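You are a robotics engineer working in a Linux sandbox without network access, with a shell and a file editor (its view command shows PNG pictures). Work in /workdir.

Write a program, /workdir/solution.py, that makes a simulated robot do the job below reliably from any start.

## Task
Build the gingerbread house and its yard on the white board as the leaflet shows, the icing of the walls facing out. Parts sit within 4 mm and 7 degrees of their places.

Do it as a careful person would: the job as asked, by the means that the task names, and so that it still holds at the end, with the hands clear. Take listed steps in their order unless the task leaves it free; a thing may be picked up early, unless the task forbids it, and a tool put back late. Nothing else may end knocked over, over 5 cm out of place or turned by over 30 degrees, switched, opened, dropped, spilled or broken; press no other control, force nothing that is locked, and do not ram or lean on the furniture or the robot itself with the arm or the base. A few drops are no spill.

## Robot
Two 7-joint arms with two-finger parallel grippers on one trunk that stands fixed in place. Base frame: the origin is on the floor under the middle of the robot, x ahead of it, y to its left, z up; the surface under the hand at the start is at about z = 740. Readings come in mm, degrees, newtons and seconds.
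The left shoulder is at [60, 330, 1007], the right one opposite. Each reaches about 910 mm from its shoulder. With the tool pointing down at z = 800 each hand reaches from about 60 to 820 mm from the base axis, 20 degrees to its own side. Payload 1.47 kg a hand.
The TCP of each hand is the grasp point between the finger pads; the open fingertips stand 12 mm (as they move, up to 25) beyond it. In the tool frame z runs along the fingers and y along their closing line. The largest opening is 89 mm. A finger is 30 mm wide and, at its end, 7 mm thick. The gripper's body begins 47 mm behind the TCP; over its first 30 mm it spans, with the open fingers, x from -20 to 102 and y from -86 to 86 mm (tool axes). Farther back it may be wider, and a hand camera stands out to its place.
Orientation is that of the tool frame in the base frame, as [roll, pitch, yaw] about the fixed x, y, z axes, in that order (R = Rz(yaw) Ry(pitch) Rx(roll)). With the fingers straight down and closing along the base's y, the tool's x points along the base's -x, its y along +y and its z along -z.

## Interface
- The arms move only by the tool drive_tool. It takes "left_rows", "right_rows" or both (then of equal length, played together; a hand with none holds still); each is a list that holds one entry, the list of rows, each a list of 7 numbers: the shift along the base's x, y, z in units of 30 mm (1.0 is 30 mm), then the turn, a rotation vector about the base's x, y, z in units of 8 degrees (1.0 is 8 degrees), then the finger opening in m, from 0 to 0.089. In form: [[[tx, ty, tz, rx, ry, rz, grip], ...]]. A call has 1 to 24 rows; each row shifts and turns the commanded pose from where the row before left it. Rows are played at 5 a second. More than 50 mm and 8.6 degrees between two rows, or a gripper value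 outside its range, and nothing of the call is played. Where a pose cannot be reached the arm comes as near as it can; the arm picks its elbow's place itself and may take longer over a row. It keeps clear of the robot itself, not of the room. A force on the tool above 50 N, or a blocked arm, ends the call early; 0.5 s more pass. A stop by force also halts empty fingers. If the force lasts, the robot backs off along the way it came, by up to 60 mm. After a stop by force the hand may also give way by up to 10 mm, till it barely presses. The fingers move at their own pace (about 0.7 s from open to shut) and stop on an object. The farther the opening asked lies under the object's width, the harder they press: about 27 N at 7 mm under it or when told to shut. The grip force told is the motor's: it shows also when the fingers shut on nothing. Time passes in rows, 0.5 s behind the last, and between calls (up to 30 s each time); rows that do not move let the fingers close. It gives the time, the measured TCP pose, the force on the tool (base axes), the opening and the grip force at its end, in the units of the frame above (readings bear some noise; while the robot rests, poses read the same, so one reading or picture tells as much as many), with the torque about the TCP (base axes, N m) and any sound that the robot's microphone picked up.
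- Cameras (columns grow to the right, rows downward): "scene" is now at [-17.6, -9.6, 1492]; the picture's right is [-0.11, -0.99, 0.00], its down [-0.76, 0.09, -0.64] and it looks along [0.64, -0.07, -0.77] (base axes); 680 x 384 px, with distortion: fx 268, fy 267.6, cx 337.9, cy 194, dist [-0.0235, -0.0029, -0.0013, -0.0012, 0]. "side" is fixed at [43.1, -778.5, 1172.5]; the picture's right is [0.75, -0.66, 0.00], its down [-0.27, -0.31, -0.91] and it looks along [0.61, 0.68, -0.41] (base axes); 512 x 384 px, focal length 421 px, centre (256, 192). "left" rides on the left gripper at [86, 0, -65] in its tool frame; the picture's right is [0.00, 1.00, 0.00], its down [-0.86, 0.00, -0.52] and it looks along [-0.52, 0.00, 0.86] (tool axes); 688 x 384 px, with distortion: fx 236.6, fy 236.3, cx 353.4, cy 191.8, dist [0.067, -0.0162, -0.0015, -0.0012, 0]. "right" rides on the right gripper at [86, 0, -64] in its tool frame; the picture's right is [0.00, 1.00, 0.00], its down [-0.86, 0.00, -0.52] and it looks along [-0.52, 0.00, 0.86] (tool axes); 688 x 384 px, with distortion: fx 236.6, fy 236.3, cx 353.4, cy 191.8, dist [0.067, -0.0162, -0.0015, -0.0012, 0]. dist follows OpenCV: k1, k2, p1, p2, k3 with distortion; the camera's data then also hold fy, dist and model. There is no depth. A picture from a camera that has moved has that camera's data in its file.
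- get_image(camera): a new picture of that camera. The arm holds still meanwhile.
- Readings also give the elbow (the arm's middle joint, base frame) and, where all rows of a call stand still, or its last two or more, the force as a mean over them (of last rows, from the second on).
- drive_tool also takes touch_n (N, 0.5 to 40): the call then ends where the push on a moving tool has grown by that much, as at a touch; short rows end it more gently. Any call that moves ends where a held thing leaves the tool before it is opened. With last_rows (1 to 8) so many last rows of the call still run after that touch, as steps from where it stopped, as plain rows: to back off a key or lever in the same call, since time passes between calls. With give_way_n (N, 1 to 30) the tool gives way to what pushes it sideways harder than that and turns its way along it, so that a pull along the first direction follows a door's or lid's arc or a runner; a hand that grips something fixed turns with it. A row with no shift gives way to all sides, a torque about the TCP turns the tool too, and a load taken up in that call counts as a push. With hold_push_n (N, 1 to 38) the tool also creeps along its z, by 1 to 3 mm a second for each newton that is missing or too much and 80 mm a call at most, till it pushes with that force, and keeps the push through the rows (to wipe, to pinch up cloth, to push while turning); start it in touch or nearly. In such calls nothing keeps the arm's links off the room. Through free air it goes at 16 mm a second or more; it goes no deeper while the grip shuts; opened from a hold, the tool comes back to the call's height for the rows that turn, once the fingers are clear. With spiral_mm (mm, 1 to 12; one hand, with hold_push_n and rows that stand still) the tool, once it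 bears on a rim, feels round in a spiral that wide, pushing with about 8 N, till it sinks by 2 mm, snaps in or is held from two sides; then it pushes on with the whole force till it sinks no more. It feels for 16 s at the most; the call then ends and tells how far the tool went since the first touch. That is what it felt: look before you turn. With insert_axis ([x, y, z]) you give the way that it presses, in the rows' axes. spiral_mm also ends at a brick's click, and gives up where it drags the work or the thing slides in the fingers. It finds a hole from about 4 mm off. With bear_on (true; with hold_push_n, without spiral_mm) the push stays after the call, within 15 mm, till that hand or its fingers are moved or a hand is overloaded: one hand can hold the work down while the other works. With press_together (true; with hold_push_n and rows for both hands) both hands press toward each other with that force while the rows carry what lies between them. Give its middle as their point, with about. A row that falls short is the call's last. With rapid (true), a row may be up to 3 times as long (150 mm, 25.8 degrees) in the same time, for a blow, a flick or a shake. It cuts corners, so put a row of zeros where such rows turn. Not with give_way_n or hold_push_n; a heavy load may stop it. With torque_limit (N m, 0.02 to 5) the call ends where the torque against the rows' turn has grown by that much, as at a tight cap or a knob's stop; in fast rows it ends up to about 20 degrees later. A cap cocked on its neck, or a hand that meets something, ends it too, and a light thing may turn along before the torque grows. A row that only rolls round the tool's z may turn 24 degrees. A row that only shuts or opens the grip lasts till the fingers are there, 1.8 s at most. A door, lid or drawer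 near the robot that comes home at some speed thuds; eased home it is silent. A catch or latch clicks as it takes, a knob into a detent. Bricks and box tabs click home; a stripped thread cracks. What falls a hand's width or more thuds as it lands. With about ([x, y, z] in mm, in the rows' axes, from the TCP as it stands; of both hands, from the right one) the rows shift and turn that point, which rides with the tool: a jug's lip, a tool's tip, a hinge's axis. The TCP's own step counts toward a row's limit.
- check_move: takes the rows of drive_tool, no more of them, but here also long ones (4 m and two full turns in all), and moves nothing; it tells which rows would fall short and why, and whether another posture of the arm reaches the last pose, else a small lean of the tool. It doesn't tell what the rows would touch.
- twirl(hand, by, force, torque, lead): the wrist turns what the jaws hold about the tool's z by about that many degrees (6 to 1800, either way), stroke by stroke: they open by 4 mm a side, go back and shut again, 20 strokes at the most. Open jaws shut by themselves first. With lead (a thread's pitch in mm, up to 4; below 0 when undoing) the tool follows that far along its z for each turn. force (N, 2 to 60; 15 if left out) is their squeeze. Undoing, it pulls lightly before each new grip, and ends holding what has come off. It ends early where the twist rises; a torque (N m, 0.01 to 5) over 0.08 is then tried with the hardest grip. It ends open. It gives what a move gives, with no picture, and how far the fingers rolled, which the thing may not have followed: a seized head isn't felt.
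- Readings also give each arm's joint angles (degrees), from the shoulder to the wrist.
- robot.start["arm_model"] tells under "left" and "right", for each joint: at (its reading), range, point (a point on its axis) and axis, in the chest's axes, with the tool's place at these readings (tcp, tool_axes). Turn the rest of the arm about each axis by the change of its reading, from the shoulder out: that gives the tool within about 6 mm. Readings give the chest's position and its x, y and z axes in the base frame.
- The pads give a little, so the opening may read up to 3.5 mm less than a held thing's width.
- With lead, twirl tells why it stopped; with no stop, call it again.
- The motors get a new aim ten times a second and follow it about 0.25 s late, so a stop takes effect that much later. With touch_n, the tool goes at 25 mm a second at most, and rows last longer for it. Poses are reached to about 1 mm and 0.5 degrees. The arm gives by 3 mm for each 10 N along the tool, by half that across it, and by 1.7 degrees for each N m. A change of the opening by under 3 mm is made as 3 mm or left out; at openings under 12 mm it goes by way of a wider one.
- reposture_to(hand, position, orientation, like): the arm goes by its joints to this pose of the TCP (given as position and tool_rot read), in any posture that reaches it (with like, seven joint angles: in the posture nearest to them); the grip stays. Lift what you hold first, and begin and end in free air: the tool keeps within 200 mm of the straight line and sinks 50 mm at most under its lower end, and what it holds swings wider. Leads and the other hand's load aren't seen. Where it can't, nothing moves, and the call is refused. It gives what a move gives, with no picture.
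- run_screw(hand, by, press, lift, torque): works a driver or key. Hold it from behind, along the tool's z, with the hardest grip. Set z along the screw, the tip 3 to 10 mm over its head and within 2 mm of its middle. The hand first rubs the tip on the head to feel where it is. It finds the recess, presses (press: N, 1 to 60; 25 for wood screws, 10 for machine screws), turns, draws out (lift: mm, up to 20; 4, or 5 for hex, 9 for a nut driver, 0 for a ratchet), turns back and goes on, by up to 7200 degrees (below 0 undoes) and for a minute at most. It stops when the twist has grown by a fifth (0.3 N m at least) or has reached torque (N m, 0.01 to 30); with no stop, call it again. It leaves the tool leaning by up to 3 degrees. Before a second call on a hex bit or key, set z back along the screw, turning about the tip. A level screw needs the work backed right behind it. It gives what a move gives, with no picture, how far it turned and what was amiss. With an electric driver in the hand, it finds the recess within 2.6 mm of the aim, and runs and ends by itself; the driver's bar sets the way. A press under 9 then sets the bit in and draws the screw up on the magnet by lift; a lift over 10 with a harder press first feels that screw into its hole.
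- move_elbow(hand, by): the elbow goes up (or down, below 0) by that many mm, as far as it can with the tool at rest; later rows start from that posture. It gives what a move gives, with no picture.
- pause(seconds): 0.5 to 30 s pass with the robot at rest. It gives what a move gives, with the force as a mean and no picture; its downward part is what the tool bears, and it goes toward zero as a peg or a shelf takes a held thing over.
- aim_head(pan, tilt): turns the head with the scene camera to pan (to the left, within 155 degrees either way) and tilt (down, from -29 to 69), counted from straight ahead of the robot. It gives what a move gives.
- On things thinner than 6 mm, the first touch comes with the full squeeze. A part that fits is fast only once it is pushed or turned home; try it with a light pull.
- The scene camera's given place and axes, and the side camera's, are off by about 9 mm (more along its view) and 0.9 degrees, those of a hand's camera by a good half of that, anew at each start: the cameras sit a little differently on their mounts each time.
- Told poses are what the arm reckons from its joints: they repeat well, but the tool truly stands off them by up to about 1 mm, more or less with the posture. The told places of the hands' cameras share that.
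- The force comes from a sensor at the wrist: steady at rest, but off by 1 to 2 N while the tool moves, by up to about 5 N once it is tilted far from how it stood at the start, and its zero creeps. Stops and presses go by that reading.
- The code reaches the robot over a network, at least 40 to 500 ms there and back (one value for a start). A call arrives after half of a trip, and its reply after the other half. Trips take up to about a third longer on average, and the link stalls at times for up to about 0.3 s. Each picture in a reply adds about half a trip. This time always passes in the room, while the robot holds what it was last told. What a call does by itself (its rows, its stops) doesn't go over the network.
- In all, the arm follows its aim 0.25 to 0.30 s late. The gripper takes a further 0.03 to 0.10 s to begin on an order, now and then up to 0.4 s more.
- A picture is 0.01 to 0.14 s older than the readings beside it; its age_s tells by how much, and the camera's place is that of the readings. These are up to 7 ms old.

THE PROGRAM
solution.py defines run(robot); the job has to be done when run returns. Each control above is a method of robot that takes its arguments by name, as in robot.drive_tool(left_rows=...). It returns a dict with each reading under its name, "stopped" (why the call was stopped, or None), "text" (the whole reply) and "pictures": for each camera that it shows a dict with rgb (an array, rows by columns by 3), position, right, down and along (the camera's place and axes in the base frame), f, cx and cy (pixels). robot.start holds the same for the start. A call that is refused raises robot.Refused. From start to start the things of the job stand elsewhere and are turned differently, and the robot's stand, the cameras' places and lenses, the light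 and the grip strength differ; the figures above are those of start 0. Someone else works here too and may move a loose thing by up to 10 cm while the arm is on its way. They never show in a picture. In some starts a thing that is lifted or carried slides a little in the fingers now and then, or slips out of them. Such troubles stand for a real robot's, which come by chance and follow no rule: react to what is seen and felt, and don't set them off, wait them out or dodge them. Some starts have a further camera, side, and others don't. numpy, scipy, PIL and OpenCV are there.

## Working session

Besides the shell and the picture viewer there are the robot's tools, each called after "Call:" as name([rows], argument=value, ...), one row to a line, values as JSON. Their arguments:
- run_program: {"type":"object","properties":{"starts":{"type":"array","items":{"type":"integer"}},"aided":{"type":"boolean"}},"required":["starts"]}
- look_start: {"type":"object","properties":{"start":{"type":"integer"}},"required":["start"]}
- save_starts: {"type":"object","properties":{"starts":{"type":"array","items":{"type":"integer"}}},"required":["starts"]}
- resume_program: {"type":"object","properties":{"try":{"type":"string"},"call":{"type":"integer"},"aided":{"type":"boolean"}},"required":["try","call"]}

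Start 0 reads:
time: 0.0
left_position: [460.9, 40.9, 995.3]
left_tool_rot: [-180.0, 0.0, -180.0]
left_ft_force: [0.0, 0.0, 0.0]
left_wrist_torque: [0.0, 0.0, 0.0]
left_opening: 88.9
left_gripper_force: 0.0
left_joint angles: [23.7, 3.8, 12.5, 107.9, -0.9, 68.4, -143.6]
left_elbow: [119.9, 291.0, 1296.0]
right_position: [430.6, -374.5, 1070.6]
right_tool_rot: [179.9, 0.0, 179.9]
right_ft_force: [0.0, 0.0, 0.0]
right_wrist_torque: [0.0, 0.0, 0.0]
right_opening: 88.9
right_gripper_force: 0.1
right_joint angles: [-60.4, -29.5, 41.3, 119.6, 19.1, 83.9, 154.9]
right_elbow: [35.9, -217.0, 1281.0]
chest position: [0.0, -0.1, 1006.9]
chest axes: [[1.0, 0.0, 0.0], [0.0, 1.0, 0.0], [0.0, 0.0, 1.0]]
head pan, tilt: [-6.5, 50.2]
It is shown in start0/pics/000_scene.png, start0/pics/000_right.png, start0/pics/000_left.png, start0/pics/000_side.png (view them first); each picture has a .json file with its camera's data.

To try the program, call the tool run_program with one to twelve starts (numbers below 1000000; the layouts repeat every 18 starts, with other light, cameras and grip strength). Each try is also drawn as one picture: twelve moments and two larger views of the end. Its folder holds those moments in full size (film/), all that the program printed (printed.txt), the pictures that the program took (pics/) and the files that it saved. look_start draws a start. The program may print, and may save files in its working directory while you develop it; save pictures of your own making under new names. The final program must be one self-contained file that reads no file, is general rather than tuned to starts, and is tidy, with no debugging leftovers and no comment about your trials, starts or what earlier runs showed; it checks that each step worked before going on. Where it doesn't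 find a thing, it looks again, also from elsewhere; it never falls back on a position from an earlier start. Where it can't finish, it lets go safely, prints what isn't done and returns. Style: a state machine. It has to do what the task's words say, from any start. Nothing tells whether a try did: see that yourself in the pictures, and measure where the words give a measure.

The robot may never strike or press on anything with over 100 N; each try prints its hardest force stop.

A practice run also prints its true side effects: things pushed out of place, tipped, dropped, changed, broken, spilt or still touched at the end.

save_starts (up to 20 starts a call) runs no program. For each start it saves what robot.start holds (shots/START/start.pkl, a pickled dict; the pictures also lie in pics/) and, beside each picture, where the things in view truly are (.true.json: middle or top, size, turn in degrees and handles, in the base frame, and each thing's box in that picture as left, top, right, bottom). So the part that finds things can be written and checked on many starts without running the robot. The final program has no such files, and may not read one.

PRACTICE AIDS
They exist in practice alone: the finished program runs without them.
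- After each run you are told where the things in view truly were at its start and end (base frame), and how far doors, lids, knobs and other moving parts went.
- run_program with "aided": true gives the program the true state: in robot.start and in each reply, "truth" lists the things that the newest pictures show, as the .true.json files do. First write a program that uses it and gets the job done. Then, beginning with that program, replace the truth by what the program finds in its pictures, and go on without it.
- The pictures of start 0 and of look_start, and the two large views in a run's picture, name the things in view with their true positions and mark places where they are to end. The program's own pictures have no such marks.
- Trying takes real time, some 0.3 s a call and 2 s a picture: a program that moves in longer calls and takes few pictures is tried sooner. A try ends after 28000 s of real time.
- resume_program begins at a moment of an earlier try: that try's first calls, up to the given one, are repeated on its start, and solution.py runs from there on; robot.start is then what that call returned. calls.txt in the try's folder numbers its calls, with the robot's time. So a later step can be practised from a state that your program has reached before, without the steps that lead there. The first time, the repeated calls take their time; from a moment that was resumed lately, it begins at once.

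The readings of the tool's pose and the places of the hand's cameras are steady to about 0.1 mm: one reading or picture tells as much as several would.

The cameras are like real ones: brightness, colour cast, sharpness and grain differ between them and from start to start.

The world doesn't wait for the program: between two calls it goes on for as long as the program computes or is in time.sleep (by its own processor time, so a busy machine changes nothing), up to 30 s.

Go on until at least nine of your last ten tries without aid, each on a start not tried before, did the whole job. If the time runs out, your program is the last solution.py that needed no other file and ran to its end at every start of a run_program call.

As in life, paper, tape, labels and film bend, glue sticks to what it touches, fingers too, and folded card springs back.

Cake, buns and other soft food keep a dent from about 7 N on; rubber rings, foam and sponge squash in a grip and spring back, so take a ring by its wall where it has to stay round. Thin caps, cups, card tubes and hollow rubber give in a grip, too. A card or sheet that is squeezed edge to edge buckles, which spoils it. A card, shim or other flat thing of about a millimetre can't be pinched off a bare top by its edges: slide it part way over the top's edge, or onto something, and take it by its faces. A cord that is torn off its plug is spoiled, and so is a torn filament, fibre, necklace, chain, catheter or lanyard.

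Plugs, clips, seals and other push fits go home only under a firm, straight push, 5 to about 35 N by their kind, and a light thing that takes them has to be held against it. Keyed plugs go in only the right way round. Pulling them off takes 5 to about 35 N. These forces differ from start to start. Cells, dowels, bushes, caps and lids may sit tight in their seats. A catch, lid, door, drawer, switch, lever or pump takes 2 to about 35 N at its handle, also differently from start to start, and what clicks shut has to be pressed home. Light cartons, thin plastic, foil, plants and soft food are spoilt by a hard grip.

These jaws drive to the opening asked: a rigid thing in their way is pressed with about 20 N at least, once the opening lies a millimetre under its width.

```bash
cd /workdir; ls -laR . | head -50; cat start0/pics/*.json; nproc; python3 -c "import cv2, scipy, numpy; print(cv2.__version__, scipy.__version__, numpy.__version__)"
```

```text
.:
total 16
drwxr-xr-x  4 agent agent 4096 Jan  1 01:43 .
drwxr-xr-x 22 root  root  4096 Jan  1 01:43 ..
drwxr-xr-x  2 agent agent 4096 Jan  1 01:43 pics
drwxr-xr-x  3 agent agent 4096 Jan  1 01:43 start0

./pics:
total 8
drwxr-xr-x 2 agent agent 4096 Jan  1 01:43 .
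drwxr-xr-x 4 agent agent 4096 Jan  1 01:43 ..

./start0:
total 12
drwxr-xr-x 3 agent agent 4096 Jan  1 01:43 .
drwxr-xr-x 4 agent agent 4096 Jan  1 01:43 ..
drwxr-xr-x 2 agent agent 4096 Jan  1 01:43 pics

./start0/pics:
total 1492
drwxr-xr-x 2 agent agent   4096 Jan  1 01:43 .
drwxr-xr-x 3 agent agent   4096 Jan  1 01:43 ..
-rw-r--r-- 1 agent agent    272 Jan  1  1970 000_left.json
-rw-r--r-- 1 agent agent 381278 Jan  1  1970 000_left.png
-rw-r--r-- 1 agent agent    273 Jan  1  1970 000_right.json
-rw-r--r-- 1 agent agent 388662 Jan  1  1970 000_right.png
-rw-r--r-- 1 agent agent    276 Jan  1  1970 000_scene.json
-rw-r--r-- 1 agent agent 367702 Jan  1  1970 000_scene.png
-rw-r--r-- 1 agent agent    196 Jan  1  1970 000_side.json
-rw-r--r-- 1 agent agent 356426 Jan  1  1970 000_side.png
{"position": [374.5, 42.0, 1060.1], "right": [0.0001, 1.0, -0.0007], "down": [0.8557, 0.0003, 0.5175], "along": [0.5175, -0.0007, -0.8557], "f": 236.6, "cx": 353.4, "cy": 191.8, "fy": 236.3, "dist": [0.067, -0.0162, -0.0015, -0.0012, 0], "model": "radial", "age_s": 0.124}{"position": [344.7, -374.8, 1133.9], "right": [0.0004, 1.0, 0.0008], "down": [0.8561, -0.0008, 0.5168], "along": [0.5168, 0.0004, -0.8561], "f": 236.6, "cx": 353.4, "cy": 191.8, "fy": 236.3, "dist": [0.067, -0.0162, -0.0015, -0.0012, 0], "model": "radial", "age_s": 0.109}{"position": [-17.6, -9.6, 1492.0], "right": [-0.1129, -0.9936, 0.0], "down": [-0.7639, 0.0868, -0.6395], "along": [0.6354, -0.0722, -0.7688], "f": 268.0, "cx": 337.9, "cy": 194.0, "fy": 267.6, "dist": [-0.0235, -0.0029, -0.0013, -0.0012, 0], "model": "radial", "age_s": 0.12}{"position": [43.1, -778.5, 1172.5], "right": [0.7475, -0.6642, 0.0], "down": [-0.2732, -0.3075, -0.9115], "along": [0.6054, 0.6814, -0.4114], "f": 420.8, "cx": 256.0, "cy": 192.0,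 "age_s": 0.122}2
4.12.0 1.16.1 2.3.5
```

View /workdir/start0/pics/000_scene.png

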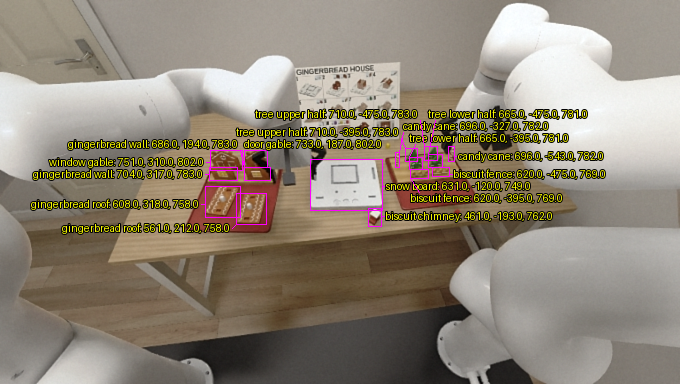

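View /workdir/start0/pics/000_right.png

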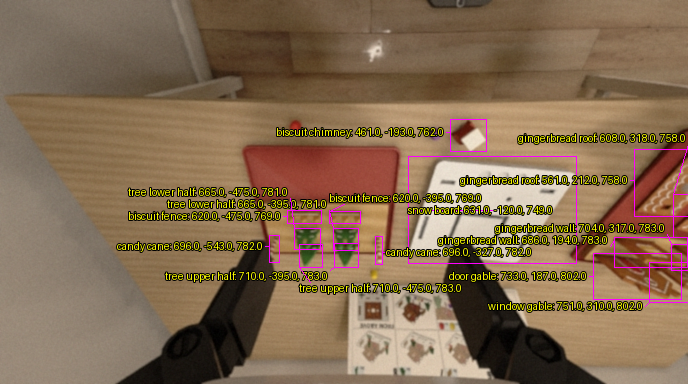

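View /workdir/start0/pics/000_left.png

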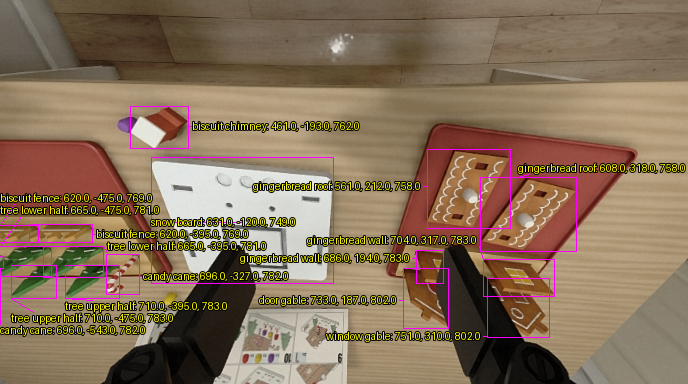

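View /workdir/start0/pics/000_side.png

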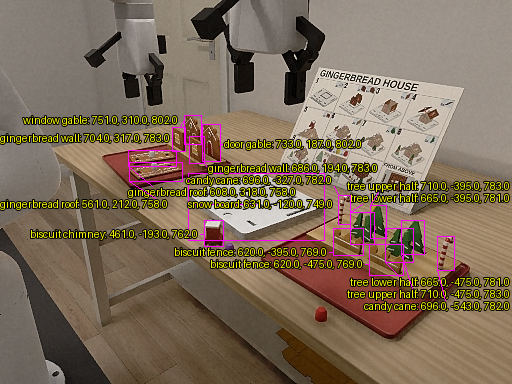

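Call:
save_starts(starts=[0,1,2,3,4,5,6,7,8,9,10,11,12,13,14,15,16,17])

```text
shots/0: start.pkl, pics/000_scene.true.json, pics/000_right.true.json, pics/000_left.true.json, pics/000_side.true.json
shots/1: start.pkl, pics/000_scene.true.json, pics/000_right.true.json, pics/000_left.true.json, pics/000_side.true.json
shots/2: start.pkl, pics/000_scene.true.json, pics/000_right.true.json, pics/000_left.true.json, pics/000_side.true.json
shots/3: start.pkl, pics/000_scene.true.json, pics/000_right.true.json, pics/000_left.true.json, pics/000_side.true.json
shots/4: start.pkl, pics/000_scene.true.json, pics/000_right.true.json, pics/000_left.true.json, pics/000_side.true.json
shots/5: start.pkl, pics/000_scene.true.json, pics/000_right.true.json, pics/000_left.true.json, pics/000_side.true.json
shots/6: start.pkl, pics/000_scene.true.json, pics/000_right.true.json, pics/000_left.true.json, pics/000_side.true.json
shots/7: start.pkl, pics/000_scene.true.json, pics/000_right.true.json, pics/000_left.true.json, pics/000_side.true.json
shots/8: start.pkl, pics/000_scene.true.json, pics/000_right.true.json, pics/000_left.true.json, pics/000_side.true.json
shots/9: start.pkl, pics/000_scene.true.json, pics/000_right.true.json, pics/000_left.true.json, pics/000_side.true.json
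shots/10: start.pkl, pics/000_scene.true.json, pics/000_right.true.json, pics/000_left.true.json, pics/000_side.true.json
shots/11: start.pkl, pics/000_scene.true.json, pics/000_right.true.json, pics/000_left.true.json, pics/000_side.true.json
shots/12: start.pkl, pics/000_scene.true.json, pics/000_right.true.json, pics/000_left.true.json, pics/000_side.true.json
shots/13: start.pkl, pics/000_scene.true.json, pics/000_right.true.json, pics/000_left.true.json, pics/000_side.true.json
shots/14: start.pkl, pics/000_scene.true.json, pics/000_right.true.json, pics/000_left.true.json, pics/000_side.true.json
shots/15: start.pkl, pics/000_scene.true.json, pics/000_right.true.json, pics/000_left.true.json, pics/000_side.true.json
shots/16: start.pkl, pics/000_scene.true.json, pics/000_right.true.json, pics/000_left.true.json, pics/000_side.true.json
shots/17: start.pkl, pics/000_scene.true.json, pics/000_right.true.json, pics/000_left.true.json, pics/000_side.true.json
```

Call:
look_start(start=1)

```text
time: 0.0
left_position: [453.6, 92.8, 1040.3]
left_tool_rot: [-180.0, 0.0, 180.0]
left_ft_force: [0.0, 0.0, 0.0]
left_wrist_torque: [0.0, 0.0, 0.0]
left_opening: 88.9
left_gripper_force: 0.0
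left_joint angles: [28.7, -3.9, 2.3, 109.2, 0.1, 74.7, -149.0]
left_elbow: [88.0, 312.1, 1303.0]
right_position: [469.4, -323.5, 984.1]
right_tool_rot: [180.0, 0.0, -179.9]
right_ft_force: [0.0, 0.0, 0.0]
right_wrist_torque: [0.0, 0.0, 0.0]
right_opening: 88.9
right_gripper_force: 0.0
right_joint angles: [76.6, -33.2, -63.8, 125.2, -30.9, 73.4, -153.4]
right_elbow: [73.1, -478.0, 1264.8]
chest position: [0.0, 0.2, 1007.0]
chest axes: [[1.0, 0.0004, 0.0], [-0.0004, 1.0, 0.0], [0.0, 0.0, 1.0]]
head pan, tilt: [4.1, 53.0]
pictures: runs/002_start1/pics/000_scene.png, runs/002_start1/pics/000_right.png, runs/002_start1/pics/000_left.png, runs/002_start1/pics/000_side.png
```

```bash
cd /workdir; ls shots/0 shots/0/pics; cat shots/0/pics/000_scene.true.json; echo; python3 -c "
import pickle
s=pickle.load(open('shots/0/start.pkl','rb'))
for k,v in s.items():
    if k!='pictures': print(k,':',v)
"
```

```text
shots/0:
pics
start.pkl

shots/0/pics:
000_left.json
000_left.png
000_left.true.json
000_right.json
000_right.png
000_right.true.json
000_scene.json
000_scene.png
000_scene.true.json
000_side.json
000_side.png
000_side.true.json
{"time_s": 0.0, "things": [{"name": "snow board", "centre": [631.0, -120.0, 749.0], "size": [246.0, 226.0, 18.0], "yaw": -96.0, "tilt": 0, "foot_top_z": [740.0, 758.0], "box": [310, 159, 382, 210]}, {"name": "window gable", "centre": [751.0, 310.0, 802.0], "size": [100.0, 7.0, 107.0], "yaw": -98.0, "tilt": 0, "foot_top_z": [749.0, 856.0], "box": [210, 150, 242, 170]}, {"name": "door gable", "centre": [733.0, 187.0, 802.0], "size": [100.0, 7.0, 107.0], "yaw": -98.0, "tilt": 0, "foot_top_z": [749.0, 856.0], "box": [244, 150, 267, 167]}, {"name": "gingerbread wall", "centre": [704.0, 317.0, 783.0], "size": [80.0, 7.0, 68.0], "yaw": -98.0, "tilt": 0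, "foot_top_z": [749.0, 817.0], "box": [209, 167, 237, 180]}, {"name": "gingerbread roof", "centre": [608.0, 318.0, 758.0], "size": [77.0, 124.0, 26.0], "yaw": 75.0, "tilt": 0, "foot_top_z": [745.0, 771.0], "box": [205, 186, 240, 217]}, {"name": "tree lower half", "centre": [665.0, -395.0, 781.0], "size": [54.0, 7.0, 64.0], "yaw": -90.0, "tilt": 0, "foot_top_z": [749.0, 813.0], "box": [409, 157, 422, 169]}, {"name": "tree upper half", "centre": [710.0, -395.0, 783.0], "size": [54.0, 7.0, 68.0], "yaw": -90.0, "tilt": 0, "foot_top_z": [749.0, 816.0], "box": [405, 148, 417, 161]}, {"name": "biscuit fence", "centre": [620.0, -395.0, 769.0], "size": [60.0, 7.0, 41.0], "yaw": -90.0, "tilt": 0, "foot_top_z": [749.0, 790.0], "box": [410, 169, 428, 178]}, {"name": "candy cane", "centre": [696.0, -327.0, 782.0], "size": [30.0, 8.0, 72.0], "yaw": 0.0, "tilt": 2, "foot_top_z": [745.0, 818.0], "box": [395, 152, 399, 167]}, {"name": "gingerbread wall", "centre": [686.0, 194.0, 783.0], "size": [80.0, 7.0, 68.0], "yaw": -98.0, "tilt": 0, "foot_top_z": [749.0, 817.0], "box": [244, 167, 270, 180]}, {"name": "gingerbread roof", "centre": [561.0, 212.0, 758.0], "size": [77.0, 124.0, 26.0], "yaw": -98.0, "tilt": 0, "foot_top_z": [745.0, 771.0], "box": [236, 193, 266, 224]}, {"name": "tree lower half", "centre": [665.0, -475.0, 781.0], "size": [54.0, 7.0, 64.0], "yaw": -90.0, "tilt": 0, "foot_top_z": [749.0, 813.0], "box": [428, 154, 442, 167]}, {"name": "tree upper half", "centre": [710.0, -475.0, 783.0], "size": [54.0, 7.0, 68.0], "yaw": -90.0, "tilt": 0, "foot_top_z": [749.0, 816.0], "box": [424, 146, 437, 160]}, {"name": "biscuit fence", "centre": [620.0, -475.0, 769.0], "size": [60.0, 7.0, 41.0], "yaw": -90.0, "tilt": 0, "foot_top_z": [749.0, 790.0], "box": [432, 167, 449, 176]}, {"name":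 "candy cane", "centre": [696.0, -543.0, 782.0], "size": [30.0, 8.0, 72.0], "yaw": 0.0, "tilt": 2, "foot_top_z": [745.0, 818.0], "box": [448, 146, 454, 161]}, {"name": "biscuit chimney", "centre": [461.0, -193.0, 762.0], "size": [34.0, 27.0, 45.0], "yaw": 134.0, "tilt": 0, "foot_top_z": [740.0, 785.0], "box": [368, 208, 381, 226]}]}
stopped : None
text : time: 0.0
left_position: [460.9, 40.9, 995.3]
left_tool_rot: [-180.0, 0.0, -180.0]
left_ft_force: [0.0, 0.0, 0.0]
left_wrist_torque: [0.0, 0.0, 0.0]
left_opening: 88.9
left_gripper_force: 0.0
left_joint angles: [23.7, 3.8, 12.5, 107.9, -0.9, 68.4, -143.6]
left_elbow: [119.9, 291.0, 1296.0]
right_position: [430.6, -374.5, 1070.6]
right_tool_rot: [179.9, 0.0, 179.9]
right_ft_force: [0.0, 0.0, 0.0]
right_wrist_torque: [0.0, 0.0, 0.0]
right_opening: 88.9
right_gripper_force: 0.1
right_joint angles: [-60.4, -29.5, 41.3, 119.6, 19.1, 83.9, 154.9]
right_elbow: [35.9, -217.0, 1281.0]
chest position: [0.0, -0.1, 1006.9]
chest axes: [[1.0, 0.0, 0.0], [0.0, 1.0, 0.0], [0.0, 0.0, 1.0]]
head pan, tilt: [-6.5, 50.2]
time : 0.0
left_position : [460.9, 40.9, 995.3]
left_tool_rot : [-180.0, 0.0, -180.0]
left_ft_force : [0.0, 0.0, 0.0]
left_wrist_torque : [0.0, 0.0, 0.0]
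left_opening : 88.9
left_gripper_force : 0.0
left_joint angles : [23.7, 3.8, 12.5, 107.9, -0.9, 68.4, -143.6]
left_elbow : [119.9, 291.0, 1296.0]
right_position : [430.6, -374.5, 1070.6]
right_tool_rot : [179.9, 0.0, 179.9]
right_ft_force : [0.0, 0.0, 0.0]
right_wrist_torque : [0.0, 0.0, 0.0]
right_opening : 88.9
right_gripper_force : 0.1
right_joint angles : [-60.4, -29.5, 41.3, 119.6, 19.1, 83.9, 154.9]
right_elbow : [35.9, -217.0, 1281.0]
chest position : [0.0, -0.1, 1006.9]
chest axes : [[1.0, 0.0, 0.0], [0.0, 1.0, 0.0], [0.0, 0.0, 1.0]]
head pan, tilt : [-6.5, 50.2]
arm_model : {'left': {'at': [23.71, 3.81, 12.45, 107.89, -0.88, 68.38, -143.56], 'range': [[-175.0, 175.0], [-116.0, 118.0], [-175.0, 175.0], [-3.0, 181.0], [-175.0, 175.0], [-95.0, 178.0], [-175.0, 175.0]], 'point': [[60.0, 330.0, 0.0], [60.0, 330.0, 0.0], [77.8, 322.2, 292.4], [120.1, 291.2, 289.0], [399.8, 86.0, 234.9], [399.8, 86.0, 234.9], [461.0, 40.8, 137.9]], 'axis': [[0.0, 0.0, -1.0], [0.4022, 0.9156, 0.0], [-0.0608, 0.0267, -0.9978], [0.5897, 0.8075, -0.0143], [-0.7477, 0.5526, 0.3682], [0.5943, 0.8042, 0.0], [-0.0002, 0.0001, 1.0]], 'slides': [False, False, False, False, False, False, False], 'tcp': [461.0, 40.8, -11.9], 'tool_axes': [[-1.0, 0.0005, -0.0002], [0.0005, 1.0, -0.0001], [0.0002, -0.0001, -1.0]]}, 'right': {'at': [-60.42, -29.51, 41.27, 119.56, 19.15, 83.9, 154.87], 'range': [[-175.0, 175.0], [-116.0, 118.0], [-175.0, 175.0], [-3.0, 181.0], [-175.0, 175.0], [-95.0, 178.0], [-175.0, 175.0]], 'point': [[60.0, -330.0, 0.0], [60.0, -330.0, 0.0], [-11.2, -204.5, 255.0], [35.8, -217.2, 274.4], [361.9, -342.5, 310.5], [361.9, -342.5, 310.5], [430.6, -374.7, 213.4]], 'axis': [[0.0, 0.0, 1.0], [0.8697, 0.4936, 0.0], [-0.2432, 0.4284, 0.8703], [0.3703, 0.8702, -0.3249], [0.8998, -0.4229, -0.1073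], [0.4255, 0.905, 0.0012], [-0.0004, 0.0015, -1.0]], 'slides': [False, False, False, False, False, False, False], 'tcp': [430.6, -374.5, 63.6], 'tool_axes': [[-1.0, 0.0009, 0.0004], [0.0009, 1.0, 0.0015], [-0.0004, 0.0015, -1.0]]}}
```

View /workdir/runs/002_start1/pics/000_scene.png

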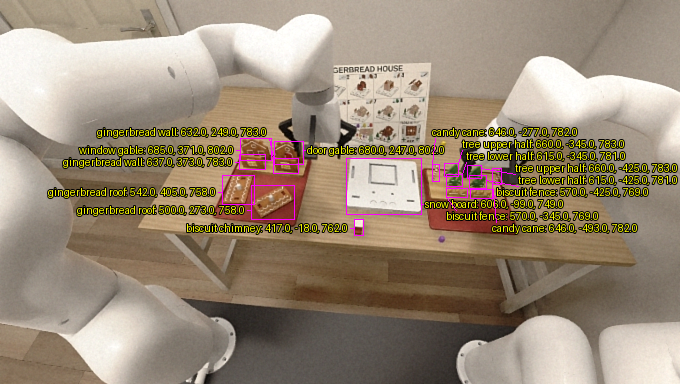

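View /workdir/runs/002_start1/pics/000_side.png

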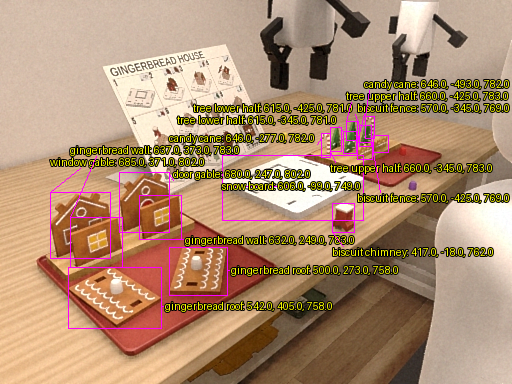

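```bash
cd /workdir; python3 -c "
import json,glob
for s in range(18):
    seen={}
    for f in sorted(glob.glob(f'shots/{s}/pics/*.true.json')):
        for t in json.load(open(f))['things']:
            seen[(t['name'],tuple(t['centre']))]=t
    print('---',s,len(glob.glob(f'shots/{s}/pics/*.true.json')))
    print('; '.join(f\"{k[0].replace('gingerbread ','').replace('biscuit ','')} {int(t['centre'][0])},{int(t['centre'][1])},{int(t['centre'][2])} y{int(t['yaw'])}\" for k,t in sorted(seen.items())))
"
python3 -c "
import cv2,numpy as np
ims=[cv2.imread(f'/workdir/shots/{s}/pics/000_scene.png')[40:290,120:600] for s in range(18)]
for k in range(2):
    cv2.imwrite(f'/workdir/pics/all{k}.png',np.vstack([np.hstack(ims[k*9+i*3:k*9+i*3+3]) for i in range(3)]))
"
```

```text
--- 0 4
chimney 461,-193,762 y134; fence 620,-475,769 y-90; fence 620,-395,769 y-90; candy cane 696,-543,782 y0; candy cane 696,-327,782 y0; door gable 733,187,802 y-98; roof 561,212,758 y-98; roof 608,318,758 y75; wall 686,194,783 y-98; wall 704,317,783 y-98; snow board 631,-120,749 y-96; tree lower half 665,-475,781 y-90; tree lower half 665,-395,781 y-90; tree upper half 710,-475,783 y-90; tree upper half 710,-395,783 y-90; window gable 751,310,802 y-98
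--- 1 4
chimney 417,-18,762 y-1; fence 570,-425,769 y-90; fence 570,-345,769 y-90; candy cane 646,-493,782 y0; candy cane 646,-277,782 y0; door gable 680,247,802 y-92; roof 500,273,758 y-138; roof 542,405,758 y93; wall 632,249,783 y-92; wall 637,373,783 y-92; snow board 606,-99,749 y-91; tree lower half 615,-425,781 y-90; tree lower half 615,-345,781 y-90; tree upper half 660,-425,783 y-90; tree upper half 660,-345,783 y-90; window gable 685,371,802 y-92
--- 2 4
chimney 740,-340,762 y153; fence 570,-325,769 y-90; fence 570,-245,769 y-90; candy cane 646,-393,782 y0; candy cane 646,-177,782 y0; door gable 673,297,802 y-105; roof 505,344,758 y-105; roof 552,452,758 y-103; wall 627,310,783 y-105; wall 659,430,783 y-105; snow board 590,12,749 y-86; tree lower half 615,-325,781 y-90; tree lower half 615,-245,781 y-90; tree upper half 660,-325,783 y-90; tree upper half 660,-245,783 y-90; window gable 706,417,802 y-105
--- 3 4
chimney 733,-520,762 y53; fence 670,-325,769 y-90; fence 670,-245,769 y-90; candy cane 746,-393,782 y0; candy cane 746,-177,782 y0; door gable 772,287,802 y-97; roof 632,315,758 y-84; roof 643,455,758 y88; wall 724,293,783 y-97; wall 740,416,783 y-97; snow board 703,2,749 y-92; tree lower half 715,-325,781 y-90; tree lower half 715,-245,781 y-90; tree upper half 760,-325,783 y-90; tree upper half 760,-245,783 y-90; window gable 788,410,802 y-97
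--- 4 4
chimney 458,-9,762 y36; fence 620,-325,769 y-90; fence 620,-245,769 y-90; candy cane 696,-393,782 y0; candy cane 696,-177,782 y0; door gable 729,371,802 y-89; roof 552,491,758 y-89; roof 555,367,758 y-89; wall 678,494,783 y-89; wall 681,370,783 y-89; snow board 629,17,749 y-95; tree lower half 665,-325,781 y-90; tree lower half 665,-245,781 y-90; tree upper half 710,-325,783 y-90; tree upper half 710,-245,783 y-90; window gable 726,495,802 y-89
--- 5 4
chimney 366,-99,762 y-168; fence 520,-425,769 y-90; fence 520,-345,769 y-90; candy cane 596,-493,782 y0; candy cane 596,-277,782 y0; door gable 683,223,802 y-102; roof 515,260,758 y-55; roof 539,381,758 y-102; wall 636,233,783 y-102; wall 662,354,783 y-102; snow board 547,-71,749 y-103; tree lower half 565,-425,781 y-90; tree lower half 565,-345,781 y-90; tree upper half 610,-425,783 y-90; tree upper half 610,-345,783 y-90; window gable 709,344,802 y-102
--- 6 4
chimney 435,-236,767 y-42; fence 520,-325,769 y-90; fence 520,-245,769 y-90; candy cane 596,-393,782 y0; candy cane 596,-177,782 y0; door gable 622,300,802 y-91; roof 448,301,758 y-91; roof 762,499,753 y50; wall 574,300,783 y-91; wall 576,424,783 y-91; snow board 567,31,749 y-100; tree lower half 565,-325,781 y-90; tree lower half 565,-245,781 y-90; tree upper half 610,-325,783 y-90; tree upper half 610,-245,783 y-90; window gable 624,424,802 y-91
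--- 7 4
chimney 489,-399,767 y-146; fence 570,-375,769 y-90; fence 570,-295,769 y-90; candy cane 646,-443,782 y0; candy cane 646,-227,782 y0; door gable 749,387,802 y-63; roof 538,417,758 y-63; roof 595,307,758 y-63; wall 649,475,783 y-63; wall 707,365,783 y-63; snow board 577,-12,749 y-89; tree lower half 615,-375,781 y-90; tree lower half 615,-295,781 y-90; tree upper half 660,-375,783 y-90; tree upper half 660,-295,783 y-90; window gable 692,497,802 y-63
--- 8 4
chimney 483,-544,762 y109; fence 520,-375,769 y-90; fence 520,-295,769 y-90; candy cane 596,-443,782 y0; candy cane 596,-227,782 y0; door gable 619,218,802 y-100; roof 460,253,758 y161; roof 470,371,758 y-100; wall 572,227,783 y-100; wall 594,349,783 y-100; snow board 568,-29,749 y-92; tree lower half 565,-375,781 y-90; tree lower half 565,-295,781 y-90; tree upper half 610,-375,783 y-90; tree upper half 610,-295,783 y-90; window gable 641,340,802 y-100
--- 9 4
chimney 393,-570,762 y43; fence 470,-425,769 y-90; fence 470,-345,769 y-90; candy cane 546,-493,782 y0; candy cane 546,-277,782 y0; door gable 592,149,802 y-93; roof 425,283,758 y-93; roof 455,126,758 y-90; wall 544,152,783 y-93; wall 550,276,783 y-93; snow board 522,-93,749 y-92; tree lower half 515,-425,781 y-90; tree lower half 515,-345,781 y-90; tree upper half 560,-425,783 y-90; tree upper half 560,-345,783 y-90; window gable 598,273,802 y-93
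--- 10 4
chimney 818,-329,762 y-159; fence 520,-375,769 y-90; fence 520,-295,769 y-90; candy cane 596,-443,782 y0; candy cane 596,-227,782 y0; door gable 659,188,802 y-97; roof 482,236,758 y91; roof 502,332,758 y-97; wall 612,194,783 y-97; wall 627,317,783 y-97; snow board 529,-42,749 y-87; tree lower half 565,-375,781 y-90; tree lower half 565,-295,781 y-90; tree upper half 610,-375,783 y-90; tree upper half 610,-295,783 y-90; window gable 674,311,802 y-97
--- 11 4
chimney 794,-339,762 y7; fence 520,-425,769 y-90; fence 520,-345,769 y-90; candy cane 596,-493,782 y0; candy cane 596,-277,782 y0; door gable 622,251,802 y-89; roof 475,224,758 y-99; roof 484,375,758 y165; wall 572,374,783 y-89; wall 574,250,783 y-89; snow board 536,-52,749 y-92; tree lower half 565,-425,781 y-90; tree lower half 565,-345,781 y-90; tree upper half 610,-425,783 y-90; tree upper half 610,-345,783 y-90; window gable 620,375,802 y-89
--- 12 4
chimney 353,-251,762 y-121; fence 520,-375,769 y-90; fence 520,-295,769 y-90; candy cane 596,-443,782 y0; candy cane 596,-227,782 y0; door gable 658,270,802 y-114; roof 499,340,758 y-114; roof 549,454,758 y-114; wall 614,289,783 y-114; wall 664,403,783 y-114; snow board 559,-36,749 y-95; tree lower half 565,-375,781 y-90; tree lower half 565,-295,781 y-90; tree upper half 610,-375,783 y-90; tree upper half 610,-295,783 y-90; window gable 708,384,802 y-114
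--- 13 4
chimney 430,116,762 y173; fence 570,-275,769 y-90; fence 570,-195,769 y-90; candy cane 646,-343,782 y0; candy cane 646,-127,782 y0; door gable 725,398,802 y-90; roof 551,400,758 y-90; roof 594,528,758 y97; wall 677,399,783 y-90; wall 678,523,783 y-90; snow board 604,74,749 y-84; tree lower half 615,-275,781 y-90; tree lower half 615,-195,781 y-90; tree upper half 660,-275,783 y-90; tree upper half 660,-195,783 y-90; window gable 726,522,802 y-90
--- 14 4
chimney 512,-320,767 y-74; fence 620,-375,769 y-90; fence 620,-295,769 y-90; candy cane 696,-443,782 y0; candy cane 696,-227,782 y0; door gable 737,266,802 y-88; roof 537,398,758 y106; roof 576,260,758 y-19; wall 684,388,783 y-88; wall 689,264,783 y-88; snow board 640,-33,749 y-100; tree lower half 665,-375,781 y-90; tree lower half 665,-295,781 y-90; tree upper half 710,-375,783 y-90; tree upper half 710,-295,783 y-90; window gable 732,390,802 y-88
--- 15 4
chimney 525,-9,762 y158; fence 670,-325,769 y-90; fence 670,-245,769 y-90; candy cane 746,-393,782 y0; candy cane 746,-177,782 y0; door gable 778,301,802 y-108; roof 613,356,758 y-108; roof 648,473,758 y117; wall 732,316,783 y-108; wall 771,434,783 y-108; snow board 722,45,749 y-108; tree lower half 715,-325,781 y-90; tree lower half 715,-245,781 y-90; tree upper half 760,-325,783 y-90; tree upper half 760,-245,783 y-90; window gable 817,418,802 y-108
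--- 16 4
chimney 374,-133,762 y-14; fence 520,-375,769 y-90; fence 520,-295,769 y-90; candy cane 596,-443,782 y0; candy cane 596,-227,782 y0; door gable 646,209,802 y-100; roof 475,239,758 y-100; roof 480,378,758 y71; wall 599,217,783 y-100; wall 620,339,783 y-100; snow board 528,-22,749 y-90; tree lower half 565,-375,781 y-90; tree lower half 565,-295,781 y-90; tree upper half 610,-375,783 y-90; tree upper half 610,-295,783 y-90; window gable 667,331,802 y-100
--- 17 4
chimney 383,-518,766 y0; fence 520,-475,769 y-90; fence 520,-395,769 y-90; candy cane 596,-543,782 y0; candy cane 596,-327,782 y0; door gable 675,139,802 y-94; roof 479,136,758 y98; roof 508,270,758 y72; wall 627,142,783 y-94; wall 636,266,783 y-94; snow board 547,-128,749 y-100; tree lower half 565,-475,781 y-90; tree lower half 565,-395,781 y-90; tree upper half 610,-475,783 y-90; tree upper half 610,-395,783 y-90; window gable 684,263,802 y-94
```

View /workdir/pics/all0.png

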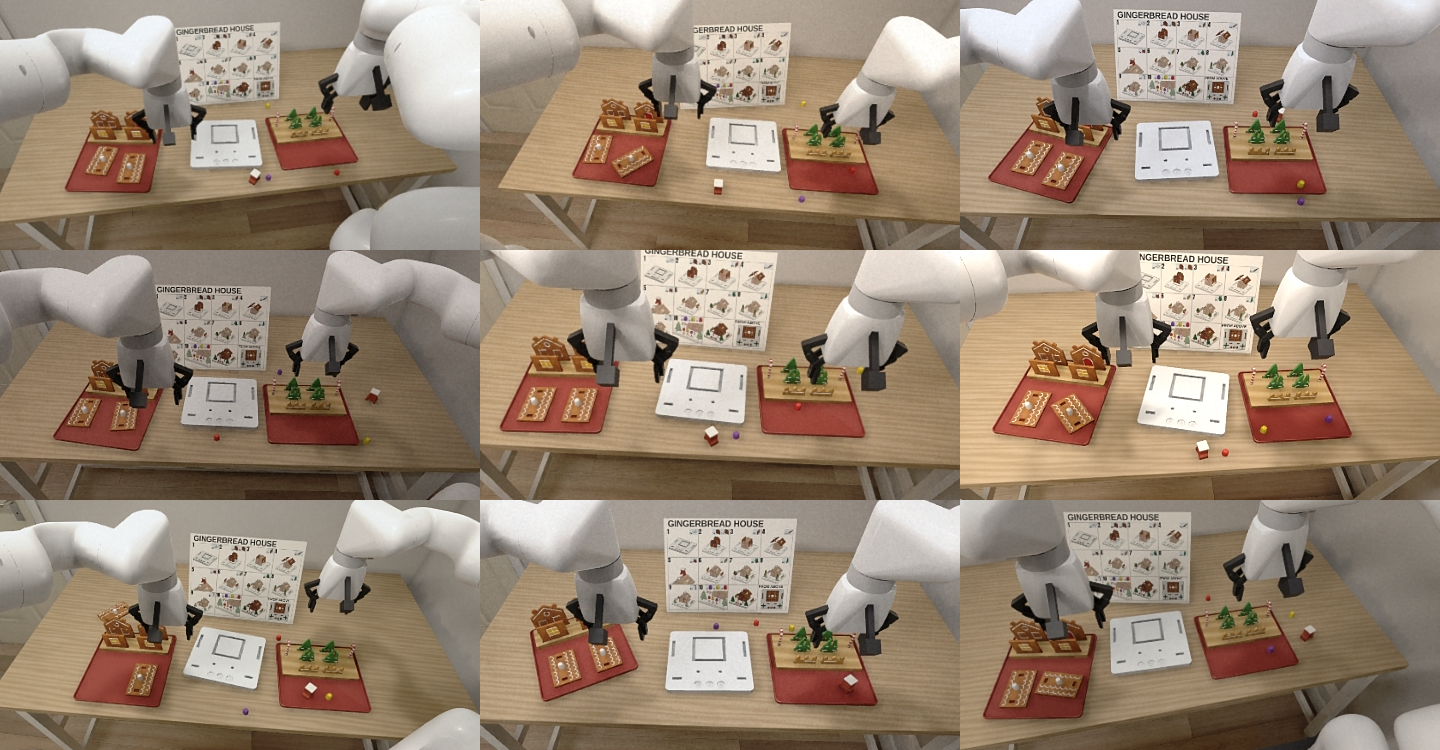

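View /workdir/pics/all1.png

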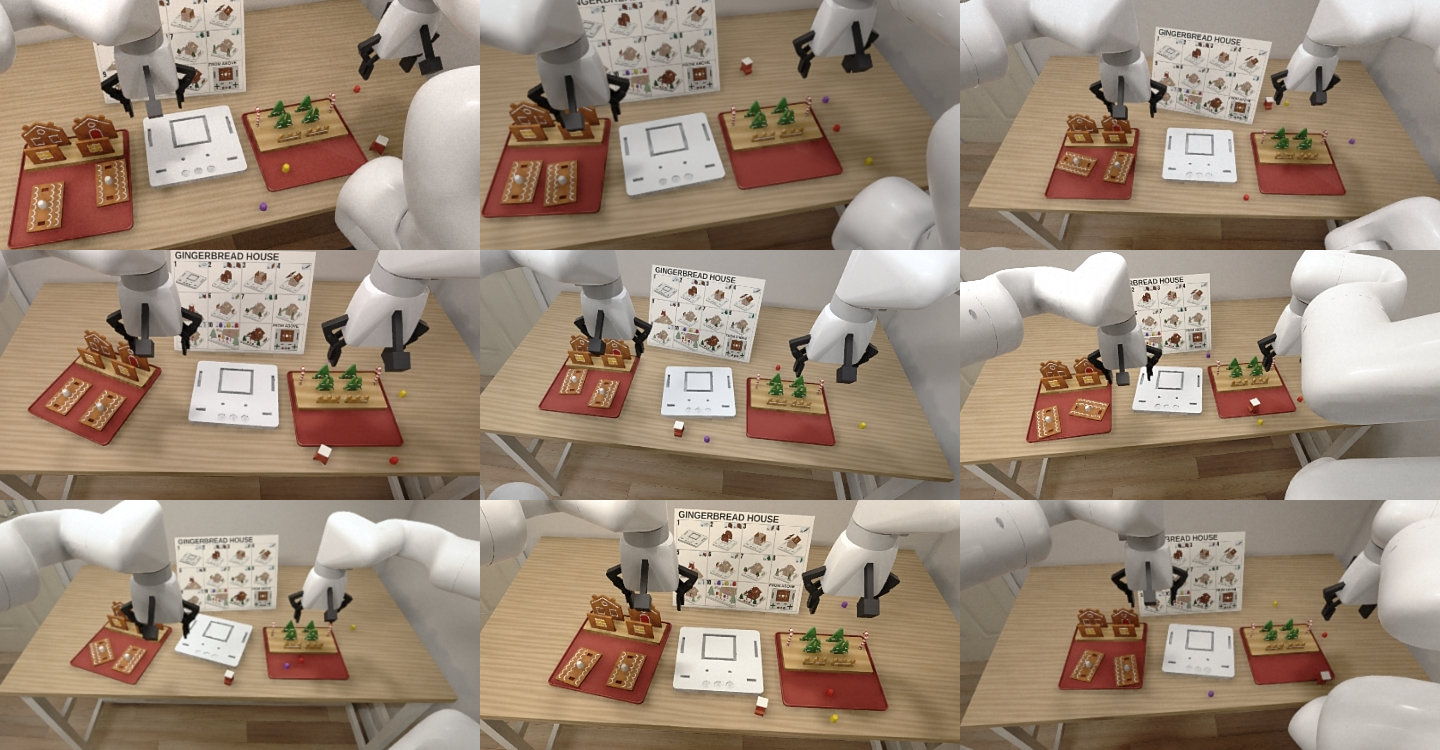

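```bash
mkdir -p /workdir/dev; cd /workdir/dev; cat > geo.py <<'EOF'
import numpy as np, cv2, json, pickle
class Cam:
    def __init__(s,d,rgb=None):
        s.p=np.array(d['position'],float)
        R=np.array([d['right'],d['down'],d['along']],float)
        u,_,vt=np.linalg.svd(R); s.R=u@vt
        s.K=np.array([[d['f'],0,d['cx']],[0,d.get('fy',d['f']),d['cy']],[0,0,1.]])
        s.dist=np.array(d.get('dist',[0]*5),float)
        s.rgb=d.get('rgb',rgb)
    def proj(s,P):
        P=np.asarray(P,float).reshape(-1,3)
        q=(P-s.p)@s.R.T
        x=q[:,0]/q[:,2];y=q[:,1]/q[:,2];r=x*x+y*y
        k1,k2,p1,p2,k3=s.dist
        g=1+k1*r+k2*r*r+k3*r**3
        xd=x*g+2*p1*x*y+p2*(r+2*x*x); yd=y*g+p1*(r+2*y*y)+2*p2*x*y
        return np.c_[s.K[0,0]*xd+s.K[0,2],s.K[1,1]*yd+s.K[1,2]]
    def ray(s,uv):
        uv=np.asarray(uv,float).reshape(-1,1,2)
        n=cv2.undistortPoints(uv,s.K,s.dist).reshape(-1,2)
        d=np.c_[n,np.ones(len(n))]@s.R
        return d/np.linalg.norm(d,axis=1,keepdims=True)
    def onz(s,uv,z):
        d=s.ray(uv); return s.p+d*((z-s.p[2])/d[:,2])[:,None]
def load(path):
    path=path.replace('.png','')
    return Cam(json.load(open(path+'.json')),cv2.imread(path+'.png')[:,:,::-1].copy())
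def tri(cams,uvs):
    A=np.zeros((3,3));b=np.zeros(3)
    for c,uv in zip(cams,uvs):
        d=c.ray(uv)[0];M=np.eye(3)-np.outer(d,d);A+=M;b+=M@c.p
    return np.linalg.solve(A,b)
def ortho(c,o,ex,ey,w,h,res):
    X,Y=np.meshgrid(np.arange(0,w,res),np.arange(0,h,res))
    P=np.array(o)+X[...,None]*np.array(ex)+Y[...,None]*np.array(ey)
    uv=c.proj(P.reshape(-1,3)).reshape(X.shape+(2,)).astype(np.float32)
    return cv2.remap(c.rgb,uv[...,0],uv[...,1],cv2.INTER_CUBIC)
EOF
python3 -c "
from geo import *
a=load('../shots/0/pics/000_scene');b=load('../shots/0/pics/000_side')
print(tri([a,b],[(400,62),(504,86)]),tri([a,b],[(398,142),(410,214)]),tri([a,b],[(296,67),(318,68)]))
a=load('../shots/2/pics/000_scene')
cv2.imwrite('../pics/t.png',cv2.resize(a.rgb[30:240,240:480,::-1],None,fx=5,fy=5,interpolation=cv2.INTER_CUBIC))
"
```

```text
[1125.4449892  -415.40139314  983.38328695] [ 870.74452815 -375.40651991  735.18422032] [1014.52346188   36.80265699 1008.97477212]
```

View /workdir/pics/t.png

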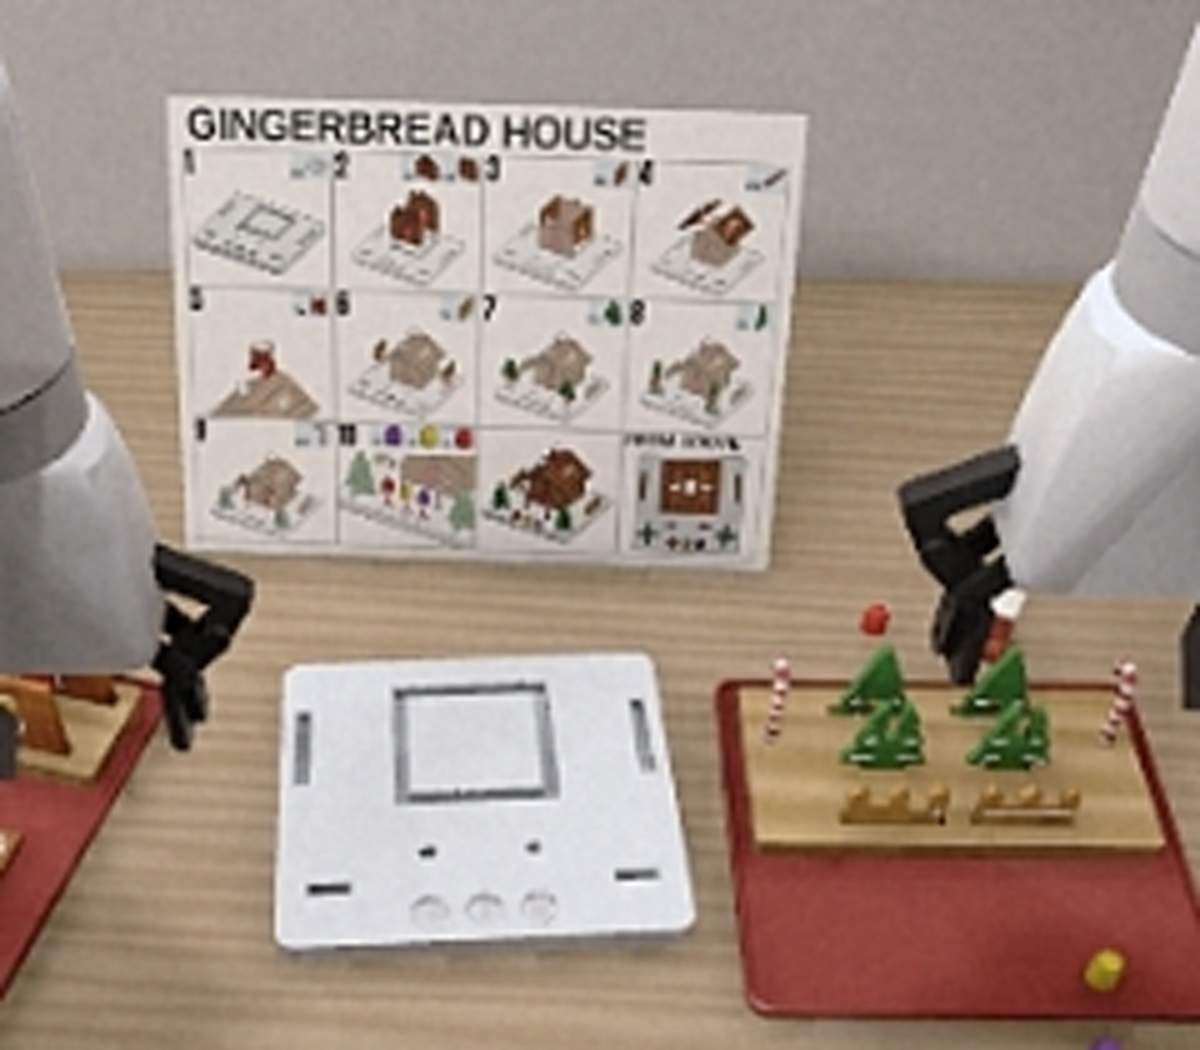

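```bash
cd /workdir/dev; python3 -c "
from geo import *
b=load('../shots/2/pics/000_side')
cv2.imwrite('../pics/t.png',cv2.resize(b.rgb[:,:,::-1],None,fx=2,fy=2,interpolation=cv2.INTER_CUBIC))
a=load('../shots/2/pics/000_scene')
print(a.onz([(240+188/5,30+545/5),(240+768/5,30+570/5)],742))
import pickle
print(pickle.load(open('../shots/2/start.pkl','rb'))['text'])
print(pickle.load(open('../shots/2/start.pkl','rb'))['pictures']['left'].keys())
"
```

```text
[[ 846.71871472  238.06670017  742.        ]
 [ 826.2658706  -188.37561867  742.        ]]
time: 0.0
left_position: [425.5, 182.3, 1009.0]
left_tool_rot: [179.9, 0.1, -179.9]
left_ft_force: [0.0, 0.0, 0.0]
left_wrist_torque: [0.0, 0.0, 0.0]
left_opening: 88.7
left_gripper_force: 0.0
left_joint angles: [38.6, -16.5, -14.8, 126.4, -4.6, 69.6, -153.9]
left_elbow: [41.0, 362.0, 1302.0]
right_position: [402.6, -228.5, 1078.0]
right_tool_rot: [-180.0, 0.0, -180.0]
right_ft_force: [0.0, 0.0, 0.0]
right_wrist_torque: [0.0, 0.0, 0.0]
right_opening: 88.7
right_gripper_force: 0.0
right_joint angles: [77.5, -36.9, -43.7, 120.3, -24.5, 88.3, -139.0]
right_elbow: [64.0, -479.9, 1263.9]
chest position: [0.0, 0.0, 1007.1]
chest axes: [[1.0, 0.0004, 0.0], [-0.0004, 1.0, 0.0], [0.0, 0.0, 1.0]]
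head pan, tilt: [0.9, 51.0]
dict_keys(['position', 'right', 'down', 'along', 'f', 'cx', 'cy', 'fy', 'dist', 'model', 'age_s', 'rgb'])
```

View /workdir/pics/t.png

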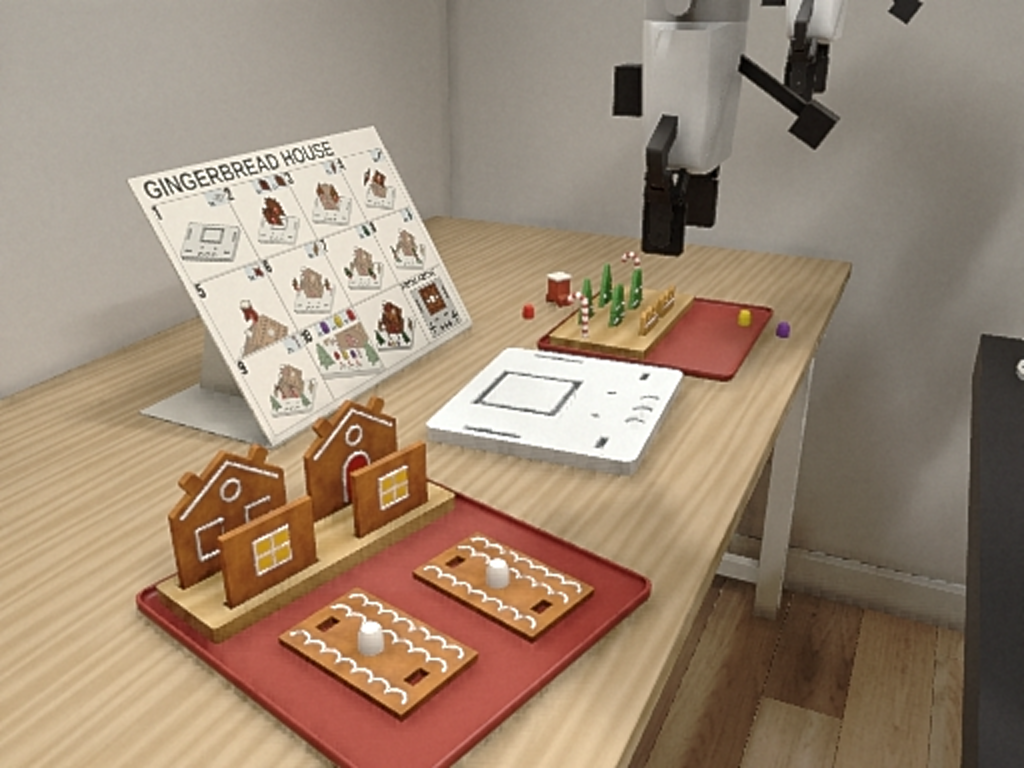

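```bash
cd /workdir/dev; cat > base.py <<'EOF'
import numpy as np, cv2, time
from scipy.spatial.transform import Rotation as Rot
def Rz(a): return Rot.from_euler('z',a,degrees=True).as_matrix()
def Ry(a): return Rot.from_euler('y',a,degrees=True).as_matrix()
def Rx(a): return Rot.from_euler('x',a,degrees=True).as_matrix()
DOWN=np.diag([-1.,1,-1])
CAMP=np.array([86.,0,-65])
class Bot:
    def __init__(s,robot):
        s.r=robot; s.last=robot.start; s.grip={h:min(.089,robot.start[h+'_opening']/1000) for h in('left','right')}
    def pose(s,h):
        return np.array(s.last[h+'_position'],float),Rot.from_euler('xyz',s.last[h+'_tool_rot'],degrees=True).as_matrix()
    def go(s,h,p=None,R=None,grip=None,step=35,turn=8,hold=0,**kw):
        p0,R0=s.pose(h)
        p=p0 if p is None else np.array(p,float); R=R0 if R is None else R
        if grip is not None: s.grip[h]=grip/1000
        d=p-p0; rv=Rot.from_matrix(R@R0.T).as_rotvec(degrees=True)
        n=int(max(1,np.ceil(np.linalg.norm(d)/step),np.ceil(np.linalg.norm(rv)/turn)))
        rows=[list(d/n/30)+list(rv/n/8)+[s.grip[h]]]*n+[[0]*6+[s.grip[h]]]*hold
        rows=[[float(x) for x in r] for r in rows]
        for i in range(0,len(rows),24):
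            s.last=s.r.drive_tool(**{h+'_rows':[rows[i:i+24]]},**kw)
            if s.last['stopped']: print('STOP',s.last['stopped']); break
        p1,R1=s.pose(h)
        print(h,'go',p.round(1),'err',(p1-p).round(1),Rot.from_matrix(R1@R.T).as_rotvec(degrees=True).round(1),'F',s.last[h+'_ft_force'],'op',s.last[h+'_opening'],'J',s.last[h+'_joint angles'],list(s.last['pictures']))
        return s.last
    def camto(s,h,c,R,**kw):
        return s.go(h,np.array(c,float)-R@CAMP,R,**kw)
    def snap(s,c): return s.r.get_image(camera=c)['pictures'][c]
EOF
cat base.py > ../solution.py; cat >> ../solution.py <<'EOF'
def run(robot):
    b=Bot(robot)
    b.go('left',[430,330,1050])
    print(b.last['text'])
    R=Ry(-27)@DOWN
    n=np.array([-.85,0,.53]);up=np.array([.53,0,.85])
    for h,ys in(('right',(-130,-30)),('left',(180,75))):
        for y in ys:
            for v in (150,250,350) if y in (-130,180) else (350,250,150):
                c=np.array([838,y,745])+up*(v-70)+n*175
                b.camto(h,c,R); b.snap(h)
        b.go(h,[560,330 if h=='left' else -330,1080],DOWN)
    print(b.r.get_image(camera='scene')['text'])
    # board from above
    R=Ry(31)@DOWN
    b.camto('left',[590,60,980],R); b.snap('left')
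    b.camto('left',[590,12,930],R); b.snap('left')
    b.camto('left',[560,380,1000],R); b.snap('left')
    b.camto('right',[600,-285,1000],R); b.snap('right')
EOF
```

```text
(no output)
```

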